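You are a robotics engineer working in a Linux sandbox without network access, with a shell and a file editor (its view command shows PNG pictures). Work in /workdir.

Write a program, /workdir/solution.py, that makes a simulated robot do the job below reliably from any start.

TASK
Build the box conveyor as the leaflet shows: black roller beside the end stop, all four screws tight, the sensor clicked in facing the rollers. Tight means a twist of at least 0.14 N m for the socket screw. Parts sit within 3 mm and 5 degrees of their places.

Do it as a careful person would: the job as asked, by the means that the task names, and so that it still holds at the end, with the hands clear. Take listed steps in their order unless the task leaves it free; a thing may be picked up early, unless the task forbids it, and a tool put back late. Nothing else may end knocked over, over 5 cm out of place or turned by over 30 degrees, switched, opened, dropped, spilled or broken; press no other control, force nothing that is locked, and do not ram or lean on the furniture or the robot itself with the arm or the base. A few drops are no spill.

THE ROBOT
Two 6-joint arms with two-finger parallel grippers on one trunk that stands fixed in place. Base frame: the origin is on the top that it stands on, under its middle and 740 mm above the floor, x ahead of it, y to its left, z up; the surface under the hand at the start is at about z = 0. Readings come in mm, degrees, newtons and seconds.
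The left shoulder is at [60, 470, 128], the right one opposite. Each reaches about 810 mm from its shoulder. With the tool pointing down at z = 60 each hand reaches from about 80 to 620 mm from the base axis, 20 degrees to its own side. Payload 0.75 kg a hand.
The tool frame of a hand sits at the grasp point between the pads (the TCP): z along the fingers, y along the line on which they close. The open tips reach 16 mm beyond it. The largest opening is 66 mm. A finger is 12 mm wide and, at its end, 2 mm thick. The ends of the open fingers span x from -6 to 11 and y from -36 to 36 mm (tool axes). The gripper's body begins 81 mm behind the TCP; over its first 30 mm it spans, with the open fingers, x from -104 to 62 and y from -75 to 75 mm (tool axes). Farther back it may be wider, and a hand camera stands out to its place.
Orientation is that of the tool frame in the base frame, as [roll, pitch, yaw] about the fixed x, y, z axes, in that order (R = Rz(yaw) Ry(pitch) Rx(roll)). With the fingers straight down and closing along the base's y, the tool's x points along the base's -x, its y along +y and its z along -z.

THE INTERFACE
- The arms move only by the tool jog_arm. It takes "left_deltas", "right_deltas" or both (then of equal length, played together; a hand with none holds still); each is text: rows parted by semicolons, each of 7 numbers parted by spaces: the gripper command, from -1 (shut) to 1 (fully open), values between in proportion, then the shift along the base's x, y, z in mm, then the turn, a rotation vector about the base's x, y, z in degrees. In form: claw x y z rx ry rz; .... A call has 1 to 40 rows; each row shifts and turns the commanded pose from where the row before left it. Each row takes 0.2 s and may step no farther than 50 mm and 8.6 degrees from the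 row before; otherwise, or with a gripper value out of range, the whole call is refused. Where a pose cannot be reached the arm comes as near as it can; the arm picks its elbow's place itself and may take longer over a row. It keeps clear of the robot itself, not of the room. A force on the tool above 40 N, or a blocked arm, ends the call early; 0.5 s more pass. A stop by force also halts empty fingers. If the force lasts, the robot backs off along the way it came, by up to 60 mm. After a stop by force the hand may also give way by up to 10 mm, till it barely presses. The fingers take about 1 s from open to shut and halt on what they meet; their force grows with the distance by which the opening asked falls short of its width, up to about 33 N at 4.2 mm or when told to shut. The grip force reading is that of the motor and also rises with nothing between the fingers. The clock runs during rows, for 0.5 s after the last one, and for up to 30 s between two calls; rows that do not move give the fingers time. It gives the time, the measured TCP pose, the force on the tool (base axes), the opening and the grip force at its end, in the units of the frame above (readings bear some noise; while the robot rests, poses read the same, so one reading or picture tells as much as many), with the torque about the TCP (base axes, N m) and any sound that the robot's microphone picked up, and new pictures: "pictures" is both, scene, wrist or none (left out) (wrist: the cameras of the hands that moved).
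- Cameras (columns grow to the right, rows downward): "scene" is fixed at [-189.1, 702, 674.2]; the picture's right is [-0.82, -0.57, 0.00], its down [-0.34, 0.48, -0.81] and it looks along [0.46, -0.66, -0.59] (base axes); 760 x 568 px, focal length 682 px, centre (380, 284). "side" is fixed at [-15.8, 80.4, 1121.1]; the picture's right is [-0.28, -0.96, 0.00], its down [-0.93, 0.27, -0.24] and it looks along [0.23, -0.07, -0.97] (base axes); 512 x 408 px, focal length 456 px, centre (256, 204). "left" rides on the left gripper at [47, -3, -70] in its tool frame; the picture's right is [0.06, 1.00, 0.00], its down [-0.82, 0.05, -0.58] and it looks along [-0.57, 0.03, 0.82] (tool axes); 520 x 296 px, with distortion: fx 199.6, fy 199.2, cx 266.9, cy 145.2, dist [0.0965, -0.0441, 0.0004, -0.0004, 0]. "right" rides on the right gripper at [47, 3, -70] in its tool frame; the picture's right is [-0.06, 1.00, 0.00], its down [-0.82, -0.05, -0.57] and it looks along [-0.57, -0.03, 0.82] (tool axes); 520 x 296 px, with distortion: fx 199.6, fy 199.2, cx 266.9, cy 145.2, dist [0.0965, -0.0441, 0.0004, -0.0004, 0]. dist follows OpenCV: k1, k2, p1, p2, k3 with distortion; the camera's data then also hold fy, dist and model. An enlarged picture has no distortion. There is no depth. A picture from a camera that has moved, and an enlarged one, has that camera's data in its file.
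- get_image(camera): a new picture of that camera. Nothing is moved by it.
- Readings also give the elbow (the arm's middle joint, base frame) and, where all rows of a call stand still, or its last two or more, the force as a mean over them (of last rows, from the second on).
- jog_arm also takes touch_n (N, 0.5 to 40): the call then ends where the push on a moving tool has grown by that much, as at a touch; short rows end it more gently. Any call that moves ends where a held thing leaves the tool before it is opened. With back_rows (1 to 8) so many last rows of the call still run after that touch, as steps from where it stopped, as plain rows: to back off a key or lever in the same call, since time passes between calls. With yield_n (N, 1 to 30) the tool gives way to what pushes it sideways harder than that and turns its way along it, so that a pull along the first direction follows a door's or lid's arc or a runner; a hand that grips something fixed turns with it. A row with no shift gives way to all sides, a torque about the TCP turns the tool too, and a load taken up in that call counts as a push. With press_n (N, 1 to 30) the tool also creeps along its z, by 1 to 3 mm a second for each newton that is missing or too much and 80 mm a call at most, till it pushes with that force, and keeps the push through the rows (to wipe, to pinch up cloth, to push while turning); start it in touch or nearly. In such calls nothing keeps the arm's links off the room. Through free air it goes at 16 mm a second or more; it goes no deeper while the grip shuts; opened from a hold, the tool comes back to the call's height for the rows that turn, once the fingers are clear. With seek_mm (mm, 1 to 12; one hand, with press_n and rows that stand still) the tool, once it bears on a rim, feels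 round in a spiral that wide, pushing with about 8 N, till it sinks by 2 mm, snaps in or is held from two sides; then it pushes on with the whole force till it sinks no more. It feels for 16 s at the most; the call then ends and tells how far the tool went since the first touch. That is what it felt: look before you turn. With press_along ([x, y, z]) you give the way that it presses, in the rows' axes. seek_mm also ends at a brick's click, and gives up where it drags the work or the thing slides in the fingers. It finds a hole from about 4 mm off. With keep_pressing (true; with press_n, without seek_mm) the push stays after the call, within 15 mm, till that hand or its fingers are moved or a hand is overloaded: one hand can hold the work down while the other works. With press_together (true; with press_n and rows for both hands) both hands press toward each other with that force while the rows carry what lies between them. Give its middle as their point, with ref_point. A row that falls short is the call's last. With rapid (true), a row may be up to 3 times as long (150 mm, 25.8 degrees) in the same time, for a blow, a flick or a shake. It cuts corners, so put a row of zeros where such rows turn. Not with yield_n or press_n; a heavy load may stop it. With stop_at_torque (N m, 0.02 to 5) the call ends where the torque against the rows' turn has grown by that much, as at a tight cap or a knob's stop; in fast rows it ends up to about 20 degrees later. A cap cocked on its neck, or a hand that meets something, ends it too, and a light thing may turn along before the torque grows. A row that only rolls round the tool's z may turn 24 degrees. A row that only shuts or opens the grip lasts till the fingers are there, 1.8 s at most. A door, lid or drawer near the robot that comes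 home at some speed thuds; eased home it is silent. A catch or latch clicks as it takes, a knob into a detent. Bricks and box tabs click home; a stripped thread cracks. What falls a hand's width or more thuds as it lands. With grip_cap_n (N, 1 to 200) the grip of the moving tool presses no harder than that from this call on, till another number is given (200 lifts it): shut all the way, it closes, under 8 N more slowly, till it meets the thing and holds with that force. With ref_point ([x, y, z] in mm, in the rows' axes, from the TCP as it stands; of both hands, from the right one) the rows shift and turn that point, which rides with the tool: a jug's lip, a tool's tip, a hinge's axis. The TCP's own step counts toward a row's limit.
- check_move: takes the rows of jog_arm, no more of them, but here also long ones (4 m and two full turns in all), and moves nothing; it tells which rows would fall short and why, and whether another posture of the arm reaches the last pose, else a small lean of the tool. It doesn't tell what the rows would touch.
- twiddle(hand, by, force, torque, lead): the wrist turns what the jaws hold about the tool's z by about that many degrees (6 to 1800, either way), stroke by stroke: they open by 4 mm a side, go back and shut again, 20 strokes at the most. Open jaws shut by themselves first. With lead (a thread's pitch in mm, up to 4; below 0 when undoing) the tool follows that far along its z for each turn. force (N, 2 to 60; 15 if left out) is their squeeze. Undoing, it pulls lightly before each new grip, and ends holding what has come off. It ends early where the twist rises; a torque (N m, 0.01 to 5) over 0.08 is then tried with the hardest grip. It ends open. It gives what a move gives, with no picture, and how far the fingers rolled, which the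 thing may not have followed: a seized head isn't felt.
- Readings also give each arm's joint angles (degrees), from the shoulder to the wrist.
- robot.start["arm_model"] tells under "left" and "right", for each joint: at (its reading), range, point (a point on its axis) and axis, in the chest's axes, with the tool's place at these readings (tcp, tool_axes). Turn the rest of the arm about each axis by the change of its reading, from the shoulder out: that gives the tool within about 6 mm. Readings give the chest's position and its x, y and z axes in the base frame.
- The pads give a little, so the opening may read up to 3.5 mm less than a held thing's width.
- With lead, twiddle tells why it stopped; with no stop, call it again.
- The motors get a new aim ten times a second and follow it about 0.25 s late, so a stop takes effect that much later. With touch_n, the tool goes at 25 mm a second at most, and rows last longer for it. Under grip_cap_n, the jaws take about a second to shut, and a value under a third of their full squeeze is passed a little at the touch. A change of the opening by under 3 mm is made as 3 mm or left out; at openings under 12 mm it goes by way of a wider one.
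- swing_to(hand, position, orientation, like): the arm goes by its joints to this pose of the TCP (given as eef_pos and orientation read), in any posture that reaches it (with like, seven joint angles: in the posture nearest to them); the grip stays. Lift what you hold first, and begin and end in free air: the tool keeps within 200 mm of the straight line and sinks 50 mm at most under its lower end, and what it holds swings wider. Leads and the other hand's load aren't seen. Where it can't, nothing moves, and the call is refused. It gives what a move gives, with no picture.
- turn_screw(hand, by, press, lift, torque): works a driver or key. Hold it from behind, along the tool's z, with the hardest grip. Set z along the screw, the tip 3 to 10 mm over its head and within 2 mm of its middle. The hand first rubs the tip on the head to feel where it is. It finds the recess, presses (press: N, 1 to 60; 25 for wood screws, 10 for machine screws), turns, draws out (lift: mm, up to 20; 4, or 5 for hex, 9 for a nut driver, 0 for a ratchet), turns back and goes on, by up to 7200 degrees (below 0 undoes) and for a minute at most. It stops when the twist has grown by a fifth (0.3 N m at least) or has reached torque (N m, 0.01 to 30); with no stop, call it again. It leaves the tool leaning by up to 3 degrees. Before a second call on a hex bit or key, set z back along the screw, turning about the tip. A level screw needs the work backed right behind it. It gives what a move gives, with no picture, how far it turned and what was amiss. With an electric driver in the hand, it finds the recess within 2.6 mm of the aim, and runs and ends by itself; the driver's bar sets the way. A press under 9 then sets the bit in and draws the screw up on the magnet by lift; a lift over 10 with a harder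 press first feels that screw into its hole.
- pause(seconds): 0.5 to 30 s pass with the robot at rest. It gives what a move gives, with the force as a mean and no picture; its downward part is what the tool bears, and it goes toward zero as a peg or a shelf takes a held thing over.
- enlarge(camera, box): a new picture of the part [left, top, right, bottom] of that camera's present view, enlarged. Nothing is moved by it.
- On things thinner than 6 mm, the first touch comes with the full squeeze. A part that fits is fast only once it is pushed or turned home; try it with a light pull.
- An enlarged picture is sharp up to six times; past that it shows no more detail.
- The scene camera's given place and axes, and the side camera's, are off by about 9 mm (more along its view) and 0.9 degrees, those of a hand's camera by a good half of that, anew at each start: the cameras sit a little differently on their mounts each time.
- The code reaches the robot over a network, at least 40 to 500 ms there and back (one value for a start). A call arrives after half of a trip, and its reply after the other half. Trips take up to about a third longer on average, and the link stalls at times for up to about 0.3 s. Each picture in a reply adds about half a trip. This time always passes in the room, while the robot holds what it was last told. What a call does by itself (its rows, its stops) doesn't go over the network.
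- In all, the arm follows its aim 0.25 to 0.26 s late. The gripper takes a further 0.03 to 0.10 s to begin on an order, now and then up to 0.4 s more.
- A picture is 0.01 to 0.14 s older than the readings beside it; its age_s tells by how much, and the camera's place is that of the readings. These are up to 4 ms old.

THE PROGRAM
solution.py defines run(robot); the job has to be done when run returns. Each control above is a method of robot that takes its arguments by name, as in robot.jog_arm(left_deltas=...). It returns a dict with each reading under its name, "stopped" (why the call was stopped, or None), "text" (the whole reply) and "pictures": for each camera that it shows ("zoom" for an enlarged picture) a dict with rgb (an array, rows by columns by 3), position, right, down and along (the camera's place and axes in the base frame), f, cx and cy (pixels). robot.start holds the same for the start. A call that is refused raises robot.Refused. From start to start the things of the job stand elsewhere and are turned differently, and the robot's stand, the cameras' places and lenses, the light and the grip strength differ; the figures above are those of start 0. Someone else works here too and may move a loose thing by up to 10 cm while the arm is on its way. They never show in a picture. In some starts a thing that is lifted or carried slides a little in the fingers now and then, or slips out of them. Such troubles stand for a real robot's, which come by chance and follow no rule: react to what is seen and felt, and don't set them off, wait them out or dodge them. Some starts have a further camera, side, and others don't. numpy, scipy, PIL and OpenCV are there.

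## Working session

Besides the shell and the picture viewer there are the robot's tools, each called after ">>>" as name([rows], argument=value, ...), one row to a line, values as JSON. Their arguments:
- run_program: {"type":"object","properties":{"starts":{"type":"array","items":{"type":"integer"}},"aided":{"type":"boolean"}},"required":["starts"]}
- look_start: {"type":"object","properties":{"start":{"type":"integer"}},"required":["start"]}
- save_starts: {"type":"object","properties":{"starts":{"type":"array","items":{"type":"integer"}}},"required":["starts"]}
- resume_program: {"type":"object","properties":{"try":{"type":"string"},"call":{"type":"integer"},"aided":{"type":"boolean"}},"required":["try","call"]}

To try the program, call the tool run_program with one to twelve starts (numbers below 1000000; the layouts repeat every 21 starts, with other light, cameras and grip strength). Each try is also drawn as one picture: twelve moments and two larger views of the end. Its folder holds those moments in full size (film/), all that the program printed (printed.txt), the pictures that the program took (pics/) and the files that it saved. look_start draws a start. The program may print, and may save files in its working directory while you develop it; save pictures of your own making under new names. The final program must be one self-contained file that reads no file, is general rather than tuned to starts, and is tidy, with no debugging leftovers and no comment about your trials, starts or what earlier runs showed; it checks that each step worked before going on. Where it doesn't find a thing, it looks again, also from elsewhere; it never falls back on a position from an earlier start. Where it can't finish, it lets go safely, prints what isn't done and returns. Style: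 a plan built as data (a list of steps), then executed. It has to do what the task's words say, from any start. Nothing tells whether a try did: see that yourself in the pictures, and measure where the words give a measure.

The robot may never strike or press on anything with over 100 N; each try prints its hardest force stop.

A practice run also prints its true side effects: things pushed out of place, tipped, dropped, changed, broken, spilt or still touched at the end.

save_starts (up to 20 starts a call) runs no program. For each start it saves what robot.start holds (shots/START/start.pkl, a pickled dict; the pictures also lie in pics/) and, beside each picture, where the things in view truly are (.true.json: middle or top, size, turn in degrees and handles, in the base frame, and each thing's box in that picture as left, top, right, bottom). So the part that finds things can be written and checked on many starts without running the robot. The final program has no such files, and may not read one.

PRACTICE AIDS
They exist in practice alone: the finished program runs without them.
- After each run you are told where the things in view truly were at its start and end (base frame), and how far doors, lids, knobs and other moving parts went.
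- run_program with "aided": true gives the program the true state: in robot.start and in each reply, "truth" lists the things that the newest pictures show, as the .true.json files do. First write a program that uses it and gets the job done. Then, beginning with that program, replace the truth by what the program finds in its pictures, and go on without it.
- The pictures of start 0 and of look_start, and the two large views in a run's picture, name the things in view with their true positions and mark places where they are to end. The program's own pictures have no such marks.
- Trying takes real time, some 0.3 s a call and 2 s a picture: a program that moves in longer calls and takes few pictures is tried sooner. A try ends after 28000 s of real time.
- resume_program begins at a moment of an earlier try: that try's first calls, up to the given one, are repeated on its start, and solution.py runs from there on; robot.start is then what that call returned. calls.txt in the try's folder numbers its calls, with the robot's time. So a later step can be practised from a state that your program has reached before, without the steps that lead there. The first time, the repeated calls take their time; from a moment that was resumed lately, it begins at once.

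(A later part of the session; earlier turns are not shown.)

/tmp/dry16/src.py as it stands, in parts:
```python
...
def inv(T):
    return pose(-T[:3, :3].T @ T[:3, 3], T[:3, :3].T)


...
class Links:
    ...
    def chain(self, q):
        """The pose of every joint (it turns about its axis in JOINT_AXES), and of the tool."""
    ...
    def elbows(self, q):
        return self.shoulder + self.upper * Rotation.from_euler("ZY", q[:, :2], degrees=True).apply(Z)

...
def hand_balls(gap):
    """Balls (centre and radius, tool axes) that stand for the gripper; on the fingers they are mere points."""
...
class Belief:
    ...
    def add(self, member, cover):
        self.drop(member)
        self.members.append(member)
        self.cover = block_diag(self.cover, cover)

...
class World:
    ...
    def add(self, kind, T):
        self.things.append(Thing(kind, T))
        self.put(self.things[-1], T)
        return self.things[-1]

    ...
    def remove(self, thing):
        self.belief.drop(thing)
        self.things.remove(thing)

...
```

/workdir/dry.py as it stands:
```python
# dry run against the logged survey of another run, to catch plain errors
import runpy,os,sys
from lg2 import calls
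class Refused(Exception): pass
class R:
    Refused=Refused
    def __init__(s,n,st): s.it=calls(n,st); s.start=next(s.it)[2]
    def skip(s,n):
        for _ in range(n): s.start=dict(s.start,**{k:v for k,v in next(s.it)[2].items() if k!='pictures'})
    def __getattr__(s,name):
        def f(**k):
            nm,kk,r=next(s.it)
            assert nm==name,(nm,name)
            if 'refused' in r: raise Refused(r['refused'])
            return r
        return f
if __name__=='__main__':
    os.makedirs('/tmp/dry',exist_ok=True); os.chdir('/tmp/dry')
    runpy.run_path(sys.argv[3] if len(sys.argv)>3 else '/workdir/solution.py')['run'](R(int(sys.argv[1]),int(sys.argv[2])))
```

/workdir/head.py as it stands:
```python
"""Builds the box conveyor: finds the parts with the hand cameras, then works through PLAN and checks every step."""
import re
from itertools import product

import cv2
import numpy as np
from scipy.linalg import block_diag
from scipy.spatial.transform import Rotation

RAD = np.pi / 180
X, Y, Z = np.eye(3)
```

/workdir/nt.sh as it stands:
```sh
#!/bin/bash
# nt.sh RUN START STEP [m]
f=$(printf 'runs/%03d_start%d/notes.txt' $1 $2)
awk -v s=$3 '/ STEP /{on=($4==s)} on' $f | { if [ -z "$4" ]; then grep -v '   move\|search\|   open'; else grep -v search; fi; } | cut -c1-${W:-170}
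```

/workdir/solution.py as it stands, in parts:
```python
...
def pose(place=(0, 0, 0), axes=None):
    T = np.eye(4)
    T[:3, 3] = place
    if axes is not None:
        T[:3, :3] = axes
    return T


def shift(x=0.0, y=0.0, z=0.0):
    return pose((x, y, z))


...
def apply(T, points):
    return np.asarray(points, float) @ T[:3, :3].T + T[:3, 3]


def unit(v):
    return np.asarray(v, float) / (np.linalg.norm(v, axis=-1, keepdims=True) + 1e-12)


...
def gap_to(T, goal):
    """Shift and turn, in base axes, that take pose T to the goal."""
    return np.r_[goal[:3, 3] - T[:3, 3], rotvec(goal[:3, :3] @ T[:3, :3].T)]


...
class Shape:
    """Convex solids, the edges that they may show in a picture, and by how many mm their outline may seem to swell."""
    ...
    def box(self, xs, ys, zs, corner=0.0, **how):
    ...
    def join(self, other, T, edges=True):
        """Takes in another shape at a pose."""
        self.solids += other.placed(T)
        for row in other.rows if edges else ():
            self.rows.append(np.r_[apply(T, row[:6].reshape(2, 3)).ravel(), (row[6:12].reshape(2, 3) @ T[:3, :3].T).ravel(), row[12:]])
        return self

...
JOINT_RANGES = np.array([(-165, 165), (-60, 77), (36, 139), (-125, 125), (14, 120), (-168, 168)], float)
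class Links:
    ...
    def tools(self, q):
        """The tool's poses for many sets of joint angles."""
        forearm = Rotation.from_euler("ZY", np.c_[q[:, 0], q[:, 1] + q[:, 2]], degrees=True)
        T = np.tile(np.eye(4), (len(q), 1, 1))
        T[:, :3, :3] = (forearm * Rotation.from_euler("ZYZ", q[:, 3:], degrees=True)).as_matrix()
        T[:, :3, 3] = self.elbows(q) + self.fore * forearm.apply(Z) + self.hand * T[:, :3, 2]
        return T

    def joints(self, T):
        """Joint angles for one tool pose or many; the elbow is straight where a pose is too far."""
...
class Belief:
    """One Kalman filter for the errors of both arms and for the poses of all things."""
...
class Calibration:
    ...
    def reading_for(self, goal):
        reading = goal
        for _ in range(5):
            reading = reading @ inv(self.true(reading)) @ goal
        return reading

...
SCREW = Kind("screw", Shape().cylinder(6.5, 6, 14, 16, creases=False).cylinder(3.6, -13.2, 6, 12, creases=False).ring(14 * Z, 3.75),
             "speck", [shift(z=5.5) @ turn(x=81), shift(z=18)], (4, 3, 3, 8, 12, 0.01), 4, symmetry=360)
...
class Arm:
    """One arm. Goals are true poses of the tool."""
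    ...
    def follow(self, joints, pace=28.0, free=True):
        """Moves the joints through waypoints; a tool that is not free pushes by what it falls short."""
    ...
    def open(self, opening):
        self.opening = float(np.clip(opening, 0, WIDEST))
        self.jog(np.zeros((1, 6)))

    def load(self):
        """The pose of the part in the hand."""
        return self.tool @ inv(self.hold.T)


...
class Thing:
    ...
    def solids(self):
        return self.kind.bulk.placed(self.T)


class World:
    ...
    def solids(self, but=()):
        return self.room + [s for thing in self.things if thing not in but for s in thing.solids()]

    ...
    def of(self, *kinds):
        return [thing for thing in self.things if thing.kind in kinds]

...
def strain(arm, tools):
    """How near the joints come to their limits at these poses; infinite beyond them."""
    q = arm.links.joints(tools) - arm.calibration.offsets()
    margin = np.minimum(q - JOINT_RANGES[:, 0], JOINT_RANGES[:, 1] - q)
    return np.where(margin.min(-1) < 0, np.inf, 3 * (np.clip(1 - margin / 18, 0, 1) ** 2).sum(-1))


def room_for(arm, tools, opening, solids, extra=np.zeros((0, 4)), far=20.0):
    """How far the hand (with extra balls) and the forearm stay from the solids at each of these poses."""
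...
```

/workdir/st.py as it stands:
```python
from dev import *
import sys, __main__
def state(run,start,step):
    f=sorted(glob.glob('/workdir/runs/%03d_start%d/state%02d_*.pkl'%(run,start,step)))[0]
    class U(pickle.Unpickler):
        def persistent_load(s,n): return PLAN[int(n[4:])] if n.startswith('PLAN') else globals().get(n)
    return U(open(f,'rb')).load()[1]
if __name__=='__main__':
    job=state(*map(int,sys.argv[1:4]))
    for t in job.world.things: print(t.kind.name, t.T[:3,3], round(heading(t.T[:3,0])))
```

View /workdir/o.png

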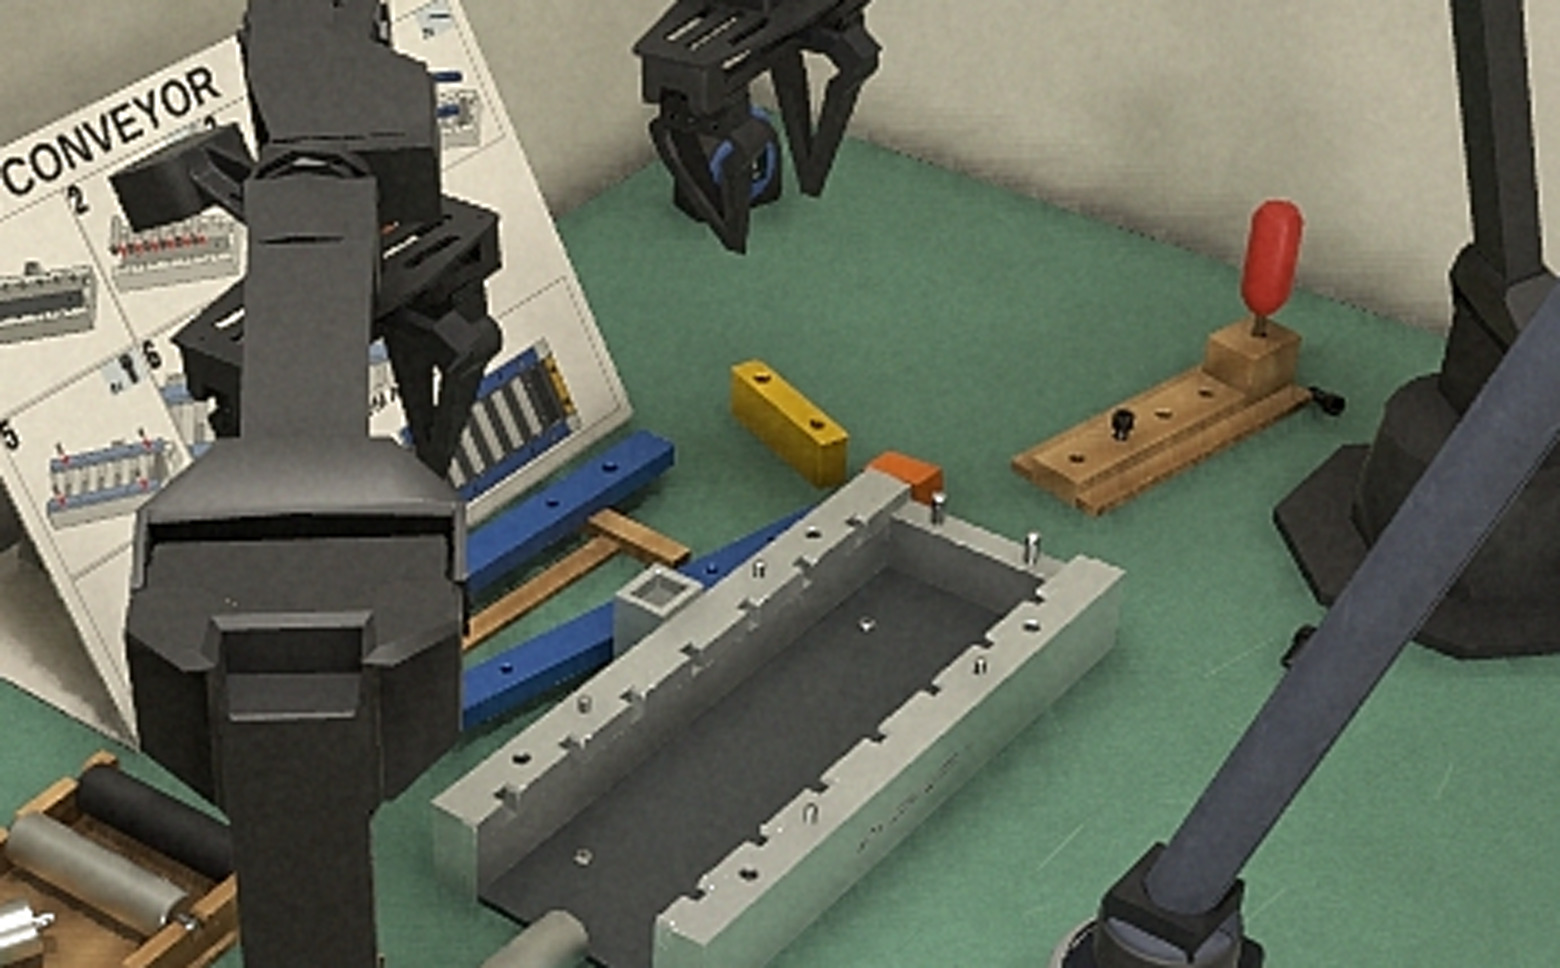

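```bash
cd /workdir && cat > t9.py <<'E'
from st import *
job=state(27,11,17); w=job.world; s=w.of(SCREW)[0]; arm=job.arms[1]
w.room[-2]=Shape().box((-400,900),(-793,-693),(0,1000)).solids[0]; solids=w.solids([s]); JOINT_RANGES[2,1]=146
ax=s.T[:3,2]*(1,1,0); B=pose(apply(s.T,10*Z),np.c_[unit(ax),np.cross(Z,unit(ax)),Z]); rng=np.random.default_rng(0); N=60000
P=rng.uniform(-1,1,(N,3))*(180,40,35)
Ts=np.tile(np.eye(4),(N,1,1)); Ts[:,:3,:3]=Rotation.from_euler('ZXY',np.c_[P[:,0],P[:,2],180+P[:,1]],degrees=True).as_matrix(); Ts=B@Ts@shift(-2,0,-13)
ok=np.isfinite(strain(arm,Ts)); Ts,P=Ts[ok],P[ok]
room=np.hstack([room_for(arm,Ts[k:k+4000],21,solids,far=10.0) for k in range(0,len(Ts),4000)])
ok=room>2; print(ok.sum()); out=[]
for i in np.flatnonzero(ok)[:70]:
    r=arm.calibration.reading_for(Ts[i]); out.append((P[i].round(0).tolist(),round(room[i],1),r))
pickle.dump(sorted(out,key=lambda o:o[0]),open('cand.pkl','wb'))
E
python3 t9.py; cat > x22.py <<'E'
import pickle
def run(robot):
    b = Belief(); arm = Arm(robot, 'right', b, [])
    q0 = np.array([-20, 5, 120, 0, 55, 60.]); arm.follow([q0])
    for P, room, T in pickle.load(open('/workdir/cand.pkl', 'rb'))[::2]:
        q = arm.links.joints(T); poses = list(arm.links.tools(np.linspace(arm.q, q, 6))); poses[0] = arm.reading
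        t = robot.check_move(right_deltas=';'.join(' '.join('%.3f' % v for v in (-0.36, *gap_to(a, b))) for a, b in zip(poses, poses[1:])))['text']
        print(*map(int, P), '|', room, '|', *q.astype(int), 'ok' if 'short' not in t else re.findall('short by [0-9.]+', t)[-1])
E
(cat head.py; for f in src/*.py; do cat $f; echo; echo; done; cat x22.py) > solution.py
```

```text
477
```

>>> run_program(starts=[11])

```text
start 11: the program ran to its end; ended at 13 s after 36 calls; force stops 0; side effects: none; picture: runs/029_start11/film.png
truly, at the start (base frame, mm): steel roller middle [284.0, 403.0, 18.0], turned -30.0 degrees; steel roller middle [242.0, 306.0, 22.0], turned -89.0 degrees; steel roller middle [243.0, 258.0, 22.0], turned -89.0 degrees; steel roller middle [248.0, 167.0, 18.0], turned -179.0 degrees; steel roller middle [470.0, 319.0, 18.0], turned 151.0 degrees; steel roller middle [445.0, 231.0, 22.0], turned -88.0 degrees; brake roller middle [447.0, 183.0, 22.0], turned -88.0 degrees; guide rail middle [384.0, -92.0, 14.0], turned 80.0 degrees; guide rail middle [479.0, -78.0, 19.0], turned -93.0 degrees; end stop middle [428.0, -319.0, 16.0], turned 68.0 degrees; socket screw middle [264.0, -429.0, 18.0], turned -102.0 degrees; socket screw middle [89.0, -318.0, 5.0], turned 150.0 degrees; socket screw middle [197.0, -560.0, 5.0], turned -88.0 degrees; box sensor middle [341.0, -313.0, 11.0], turned -95.0 degrees; roller rest middle [242.0, 282.0, 14.0], turned -89.0 degrees; rail rest middle [449.0, -77.0, 6.0], turned -93.0 degrees
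truly, at the end (base frame, mm): steel roller middle [284.0, 403.0, 18.0], turned -30.0 degrees; steel roller middle [242.0, 306.0, 22.0], turned -89.0 degrees; steel roller middle [243.0, 258.0, 22.0], turned -89.0 degrees; steel roller middle [248.0, 167.0, 18.0], turned -179.0 degrees; steel roller middle [470.0, 319.0, 18.0], turned 151.0 degrees; steel roller middle [445.0, 231.0, 22.0], turned -88.0 degrees; brake roller middle [447.0, 183.0, 22.0], turned -88.0 degrees; guide rail middle [384.0, -92.0, 14.0], turned 80.0 degrees; guide rail middle [479.0, -78.0, 19.0], turned -93.0 degrees; end stop middle [428.0, -319.0, 16.0], turned 68.0 degrees; socket screw middle [264.0, -429.0, 18.0], turned -102.0 degrees; socket screw middle [89.0, -318.0, 5.0], turned 150.0 degrees; socket screw middle [197.0, -560.0, 5.0], turned -88.0 degrees; box sensor middle [341.0, -313.0, 11.0], turned -95.0 degrees; hex driver middle [240.0, -544.0, 65.0], turned -102.0 degrees; screw holder middle [256.0, -468.0, 21.0], turned -102.0 degrees
-178 -2 22 | 5.3 | -61 -2 142 20 53 -50 ok
-163 -17 25 | 6.5 | -72 -1 144 29 54 -79 short by 10.0
-163 -7 13 | 6.4 | -54 -9 145 15 47 -54 short by 7.0
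-162 -5 21 | 7.4 | -58 -1 141 18 53 -61 short by 5.0
-159 -11 19 | 8.2 | -62 -4 143 21 51 -69 short by 10.0
-157 -9 18 | 8.5 | -58 -4 142 18 51 -66 short by 9.0
-154 -16 22 | 6.7 | -67 -1 143 25 54 -81 short by 12.0
-154 -9 21 | 7.1 | -59 -1 140 19 54 -70 short by 8.0
-153 -2 19 | 3.4 | -52 0 139 13 54 -61 short by 5.0
-145 -18 20 | 3.2 | -66 -1 142 24 54 -88 short by 14.0
-142 -7 21 | 2.6 | -54 1 138 14 56 -74 short by 8.0
-102 -34 -7 | 2.7 | -78 0 145 32 56 -155 short by 14.0
-88 -25 -9 | 2.0 | -68 -3 144 26 53 -154 short by 21.0
9 -3 -19 | 4.7 | -54 -1 139 13 54 133 ok
14 9 -25 | 4.1 | -67 -1 142 23 54 111 short by 5.0
19 4 -15 | 7.1 | -55 -6 143 14 50 123 short by 26.0
20 11 -21 | 7.8 | -65 -3 144 22 52 107 short by 7.0
22 0 -15 | 7.5 | -50 -3 141 10 52 126 short by 19.0
23 -4 -22 | 3.4 | -51 3 136 9 58 124 ok
25 9 -13 | 8.6 | -57 -9 145 16 48 113 short by 7.0
28 0 -16 | 7.5 | -50 -2 139 9 53 122 short by 19.0
28 15 -20 | 8.9 | -67 -3 144 23 52 97 short by 8.0
29 3 -20 | 8.4 | -54 0 139 12 54 116 short by 19.0
34 16 -18 | 8.2 | -66 -3 144 22 52 93 short by 6.0
36 -4 -23 | 3.8 | -47 5 134 6 59 117 short by 3.0
37 15 -14 | 7.8 | -62 -5 144 20 50 94 short by 5.0
39 10 -19 | 7.0 | -58 0 140 15 54 100 short by 21.0
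41 26 -17 | 2.4 | -74 0 144 28 54 74 short by 6.0
45 16 -12 | 4.9 | -61 -5 144 19 50 88 short by 25.0
52 29 -12 | 3.1 | -75 0 144 28 54 61 short by 5.0
56 18 -9 | 3.6 | -62 -5 144 19 51 75 short by 22.0
66 23 -5 | 2.5 | -66 -3 144 23 52 59 short by 3.0
68 23 -4 | 2.1 | -66 -4 144 23 51 56 short by 5.0
174 -3 19 | 3.1 | -60 -7 145 20 49 -41 ok
179 -4 25 | 4.8 | -66 -2 143 24 53 -54 ok
```

```bash
cd /workdir && cat > t9.py <<'E'
from st import *
job=state(27,11,17); arm=job.arms[1]; L=arm.links
res='ok 10 7 5 10 9 12 8 5 14 8 14 21 ok 5 26 7 19 ok 7 19 8 19 6 3 5 21 6 25 5 22 3 5 ok ok'.split()
C=[(r,T) for r,(P,room,T) in zip(res,pickle.load(open('cand.pkl','rb'))[::2])]
tab={(-45,0,0):1,(-45,-10,0):1,(-45,-10,15):0,(-45,-10,-15):3,(-45,-20,0):1,(0,-10,0):1,(0,-10,15):0,(0,-10,-15):3,(0,-20,0):1,(0,0,0):1}
for (sw,le,wr),n in tab.items():
    for k,bend in enumerate((139,143,147,151)):
        if k in (n-1,n): C.append(('ok' if k<n else 'x',L.chain(np.array([sw,le,bend,0,180-le-bend+wr,120.]))[1]))
rows=[]
for r,T in C:
    q=L.joints(T); e=L.elbows(q[None])[0]; seg=np.vstack([np.linspace(L.shoulder*(1,1,0),L.shoulder,14),np.linspace(L.shoulder,e,30)])
    b=hand_balls(21); c=apply(T,b[:,:3]); d=np.linalg.norm(c[:,None]-seg,axis=2)-b[:,3:]; i,j=np.unravel_index(d.argmin(),d.shape)
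    p=apply(inv(T),seg); box=np.linalg.norm(np.maximum(np.abs(p-(-21,0,-96))-(83,75,15),0),axis=1)
    rows.append((d.min(),r,b[i].round(0),j,round(box.min()),box.argmin(),q.round(0)))
for x in sorted(rows,key=lambda x:x[0]): print('%.0f'%x[0],*x[1:])
E
python3 t9.py
```

```text
75 ok [-100.    0. -114.   30.] 13 43 12 [-55.  -1. 140.  13.  55. 133.]
77 26 [-100.    0. -114.   30.] 13 31 11 [-55.  -6. 143.  14.  51. 124.]
79 5 [-100.    0. -114.   30.] 11 31 11 [-67.  -1. 143.  23.  54. 112.]
81 14 [ -8.  42. -96.  25.] 10 57 15 [ -79.    0.  146.   32.   56. -156.]
83 7 [-100.    0. -114.   30.] 12 33 10 [-58.  -9. 146.  17.  49. 113.]
84 x [ -8. -42. -96.  25.] 13 53 13 [-45. -20. 143.  -0.  57. 120.]
84 x [ -8. -42. -96.  25.] 13 53 13 [  0. -20. 143.   0.  57. 120.]
85 7 [-100.    0. -114.   30.] 11 33 10 [-65.  -4. 144.  22.  53. 107.]
86 5 [ -8. -42. -96.  25.] 10 74 9 [-75.  -0. 145.  29.  55.  62.]
87 19 [-100.    0. -114.   30.] 13 40 12 [-51.  -4. 141.  11.  52. 127.]
87 6 [ -8. -42. -96.  25.] 11 64 8 [-75.  -0. 145.  28.  55.  74.]
89 21 [ -8.  42. -96.  25.] 10 51 15 [ -69.   -4.  145.   26.   54. -155.]
90 22 [ -8. -42. -96.  25.] 11 78 10 [-62.  -5. 144.  20.  51.  76.]
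90 5 [ -8. -42. -96.  25.] 11 79 10 [-67.  -4. 145.  24.  52.  56.]
90 25 [ -8. -42. -96.  25.] 12 68 9 [-62.  -6. 144.  20.  51.  88.]
90 3 [ -8. -42. -96.  25.] 11 80 10 [-66.  -4. 144.  23.  52.  60.]
90 5 [ -8. -42. -96.  25.] 12 57 9 [-63.  -6. 145.  20.  51.  95.]
91 ok [ 50.   0. -96.  17.] 11 85 13 [-60.  -8. 145.  21.  49. -42.]
92 6 [ -8. -42. -96.  25.] 12 54 9 [-66.  -4. 144.  23.  53.  94.]
92 x [ -8. -42. -96.  25.] 13 61 15 [-45. -10. 139.   0.  66. 120.]
92 x [ -8. -42. -96.  25.] 13 61 15 [  0. -10. 139.   0.  66. 120.]
93 8 [ -8. -42. -96.  25.] 12 45 9 [-68.  -3. 144.  24.  53.  97.]
98 x [   0.    0. -215.   46.] 20 66 8 [  0. -10. 151.   0.  24. 120.]
98 x [   0.    0. -215.   46.] 20 66 8 [-45. -10. 151.   0.  24. 120.]
99 ok [ -8. -42. -96.  25.] 13 66 13 [-45. -20. 139.  -0.  61. 120.]
99 ok [ -8. -42. -96.  25.] 13 66 13 [  0. -20. 139.   0.  61. 120.]
100 19 [-100.    0. -114.   30.] 13 50 12 [-50.  -2. 140.  10.  54. 122.]
100 ok [ 50.   0. -96.  17.] 10 82 15 [-66.  -2. 143.  24.  53. -55.]
102 x [ -8. -42. -96.  25.] 12 69 11 [-45. -10. 143.   0.  47. 120.]
102 x [ -8. -42. -96.  25.] 12 69 11 [  0. -10. 143.   0.  47. 120.]
102 7 [ 50.   0. -96.  17.] 11 66 13 [-54.  -9. 145.  16.  48. -55.]
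104 10 [ 50.   0. -96.  17.] 9 59 11 [-73.  -1. 145.  29.  54. -80.]
105 ok [ 50.   0. -96.  17.] 11 86 13 [-61.  -2. 142.  20.  53. -50.]
105 21 [ -8. -42. -96.  25.] 12 70 11 [-58.  -1. 140.  16.  55. 101.]
106 19 [-100.    0. -114.   30.] 13 55 12 [-54.  -1. 139.  13.  55. 116.]
106 ok [-100.    0. -114.   30.] 15 58 13 [-51.   3. 136.  10.  58. 125.]
108 14 [ -8.  42. -96.  25.] 12 65 10 [-67.  -1. 143.  24.  55. -88.]
109 12 [ 29.  36. -46.   0.] 7 61 10 [-67.  -2. 143.  25.  54. -81.]
110 10 [ 50.   0. -96.  17.] 10 63 11 [-62.  -5. 144.  22.  52. -70.]
114 9 [ 29.  36. -46.   0.] 7 66 11 [-59.  -4. 143.  19.  52. -67.]
115 ok [ -8. -42. -96.  25.] 10 79 10 [-45. -10. 147.  -0.  28. 120.]
115 ok [ -8. -42. -96.  25.] 10 79 10 [  0. -10. 147.   0.  28. 120.]
116 ok [ -8. -42. -96.  25.] 13 81 13 [-45. -10. 139.   0.  51. 120.]
116 ok [ -8. -42. -96.  25.] 13 81 13 [  0. -10. 139.   0.  51. 120.]
116 x [ -8. -42. -96.  25.] 9 81 8 [-45.   0. 143.  -0.  37. 120.]
116 x [ -8. -42. -96.  25.] 9 81 8 [  0.   0. 143.   0.  37. 120.]
116 8 [ 29.  36. -46.   0.] 7 70 11 [-60.  -1. 141.  19.  54. -71.]
116 5 [ 50.   0. -96.  17.] 11 74 12 [-59.  -2. 141.  18.  54. -61.]
121 5 [ 29.  36. -46.   0.] 7 77 12 [-52.  -1. 139.  13.  55. -61.]
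121 8 [ 29.  36. -46.   0.] 7 80 11 [-55.   1. 138.  15.  56. -74.]
128 3 [ -8. -42. -96.  25.] 12 79 13 [-48.   5. 134.   7.  60. 118.]
132 ok [ -8. -42. -96.  25.] 11 95 10 [-45.   0. 139.  -0.  41. 120.]
132 ok [ -8. -42. -96.  25.] 11 95 10 [  0.   0. 139.   0.  41. 120.]
```

```bash
cd /workdir && grep -n 'STEP\|!!' runs/027_start9/notes.txt | cut -c1-120 | tail -32 | head -14; W=175 ./nt.sh 27 9 17 m | head -42 | cut -d' ' -f1,3-
```

```text
1:0 0s STEP 0 find the parts
42:46 102s STEP 1 clear the frame
65:69 168s STEP 2 seat steel roller 1
91:102 222s STEP 3 seat steel roller 2
117:135 268s STEP 4 seat steel roller 3
144:169 315s STEP 5 seat steel roller 4
169:201 372s STEP 6 seat steel roller 5
197:236 417s STEP 7 seat steel roller 6
221:267 457s STEP 8 seat the black roller
273:330 549s STEP 9 seat rail 1
341:422 746s STEP 10 seat rail 2
368:453 789s STEP 11 set screw 1
393:482 827s STEP 12 tighten screw 1
463:611 1005s STEP 13 set screw 2
1106 STEP 17 set screw 4
1106  plan right screw 218.9 -377.5 5.9 cost 13 tilt 14 hold -8 0 12 0 85 0 open 28 spot 402 -416 6
1107    open r 28 gap 28.0
1108    move r tool 222.7 -372.9 62.9 miss 0.0 -0.2 -0.4 F -0 -0 7 
1110   confirm True screw 219.0 -376.5 6.1 err 5.0 -0.5 1.1 fits scr:0.80/187/1.0
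1111    move r tool 218.2 -375.9 41.4 miss -1.3 -0.0 -0.2 F 2 0 8 
1113   confirm True screw 218.9 -376.9 6.1 err 4.9 -0.9 1.1 fits scr:0.80/210/1.0
1114    move r tool 216.7 -379.3 27.0 miss -0.5 -0.3 -0.5 F -1 1 8 
1115    move r tool 216.2 -380.6 19.6 miss 0.2 -0.0 -0.2 F 0 2 8 
1116    open r 0 gap 12.0
1117    move r tool 216.5 -383.0 63.6 miss 0.3 -1.7 -0.4 F 0 1 -11 
1119   measure False tool 216.5 -383.0 63.6 hold -10.6 -0.5 15.4 -0.4 83.6 0.3 err 4.8 -0.2 -3.9 S 241.5 109.1 q -3 129 -4 69 -16 0.71/184 fra:0.00/0/1.0
1120    move r tool 402.8 -423.4 71.2 miss -2.7 -2.1 2.6 F 1 1 6 
1122   measure False tool 402.8 -423.4 71.3 hold -10.8 -0.2 17.0 -0.5 83.3 0.3 err 4.0 -1.9 -4.0 S 241.5 109.1 q 12 111 -17 52 -106 0.71/184 fra:0.00/0/1.0
1123    move r tool 404.0 -421.8 33.9 miss -1.5 -0.9 0.7 F 2 1 6 
1124    move r tool 405.4 -420.7 21.9 miss -0.0 0.1 -0.3 F 2 1 7 
1125    open r 28 gap 28.0
1126    move r tool 402.7 -413.8 43.6 miss 1.5 2.4 0.3 F 0 -1 -10 
1127    move r tool 398.6 -408.8 63.6 miss 0.3 0.3 -1.6 F 2 -2 -10 
1129   confirm True screw 402.8 -416.5 6.2 err 4.8 -2.5 1.2 fits scr:0.79/187/1.0
1129  plan right screw 402.8 -416.5 6.2 cost 8 tilt 41 hold 8 0 21 -0 -140 -0 open 28 spot False
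1130    open r 28 gap 28.0
1131    move r tool 433.5 -454.9 48.9 miss -3.1 -2.5 -1.4 F 3 -0 5 
1133   confirm True screw 402.8 -416.1 5.8 err 4.8 -2.1 0.8 fits scr:0.83/188/0.9
1134    move r tool 425.2 -442.8 32.8 miss -1.2 -1.6 -0.3 F 17 -4 -4 
1136   confirm True screw 402.6 -415.9 5.2 err 4.6 -1.9 0.2 fits scr:0.78/203/0.8
1137    move r tool 418.1 -433.5 21.9 miss -1.6 0.5 0.2 F 16 -3 -5 
1138    move r tool 420.6 -434.5 20.6 miss 0.9 -0.5 -1.1 F -14 2 4 
1139    move r tool 420.8 -433.4 22.2 miss 1.1 0.6 0.5 F 7 -1 -8 
1140    move r tool 419.5 -433.6 22.0 miss -0.2 0.4 0.3 F 16 -1 -6 
1141    move r tool 415.7 -432.7 16.3 miss -0.4 -2.4 0.7 F 2 -2 5 
1142    move r tool 415.8 -432.0 15.7 miss -0.3 -1.7 0.1 F -18 -0 7 
1143    open r 0 gap 11.8
1144    move r tool 415.9 -429.7 58.6 miss -1.9 -0.0 -1.9 F -1 1 -8 
1145    move r seat -0.9 -0.8 37.3 ends -0.0 -0.0 -0.0 miss -0.9 0.9 1.3 F 1 3 6 
1147   measure True seat -5.6 -1.6 32.0 ends -0.1 -0.3 -0.0 hold 9.2 -0.1 27.9 -0.6 -139.0 -1.2 err 4.9 5.7 -3.0 S 241.5 109.0 q 44 60 36 52 -63 0.82/127 fra:0.85/396/1.
1148    move r seat 1.0 0.0 21.1 ends -0.0 -0.0 -0.0 miss -0.2 -1.0 3.1 F 11 21 -1 
1150   measure True seat -4.4 -1.2 19.3 ends -1.5 -0.6 -0.1 hold 6.3 -0.6 32.9 -0.7 -129.5 -1.3 err 3.2 11.3 -6.6 S 241.4 109.0 q 44 63 39 51 -66 0.78/127 fra:0.85/426/1
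1151    move r seat 0.0 1.6 20.4 ends -0.0 -0.0 -0.0 miss 1.4 0.0 3.4 F 11 18 -3 
1152    move r seat 1.0 0.9 15.6 ends 0.0 -0.0 -0.0 miss 0.8 -1.0 -1.4 F 2 1 4 
1153    move r seat 0.6 -1.3 14.7 ends -0.0 0.0 -0.0 miss -1.3 -0.5 -1.2 F -8 -15 0 
1154    move r seat -0.1 -0.3 10.3 ends 0.0 -0.0 -0.0 miss -0.4 -0.0 3.2 F 1 1 9 
```

```bash
cd /workdir && mkdir -p ih && cat > ih.sh <<'E'
#!/bin/bash
# dump in-hand fits: ih.sh RUN START STEP KIND
c=$(./nt.sh $1 $2 $3 | grep ' measure ' | head -6 | cut -d' ' -f1 | tr '\n' ' ')
[ -n "$c" ] && KIND=$4 OUT=/tmp/ih_$2_$3.pkl python3 rp.py $1 $2 $c > /dev/null && python3 - <<P
import pickle,os
F=pickle.load(open('/tmp/ih_$2_$3.pkl','rb')); seen=set(); out=[]
for o in F:
    if o['call'] not in seen: seen.add(o['call']); out.append(o)
pickle.dump(out,open('/workdir/ih/$4_$2_$3.pkl','wb')); os.remove('/tmp/ih_$2_$3.pkl')
P
E
chmod +x ih.sh; time (for s in 0 3 4 9 11 14 16; do for k in 11 13 15 17; do echo 27 $s $k screw; done; done | xargs -P 2 -L 1 ./ih.sh 2>&1 | tail -5); ls ih | wc -l; du -sh ih
```

```text
26
220M	ih
real	3m35.645s
user	6m48.230s
sys	0m6.562s
```

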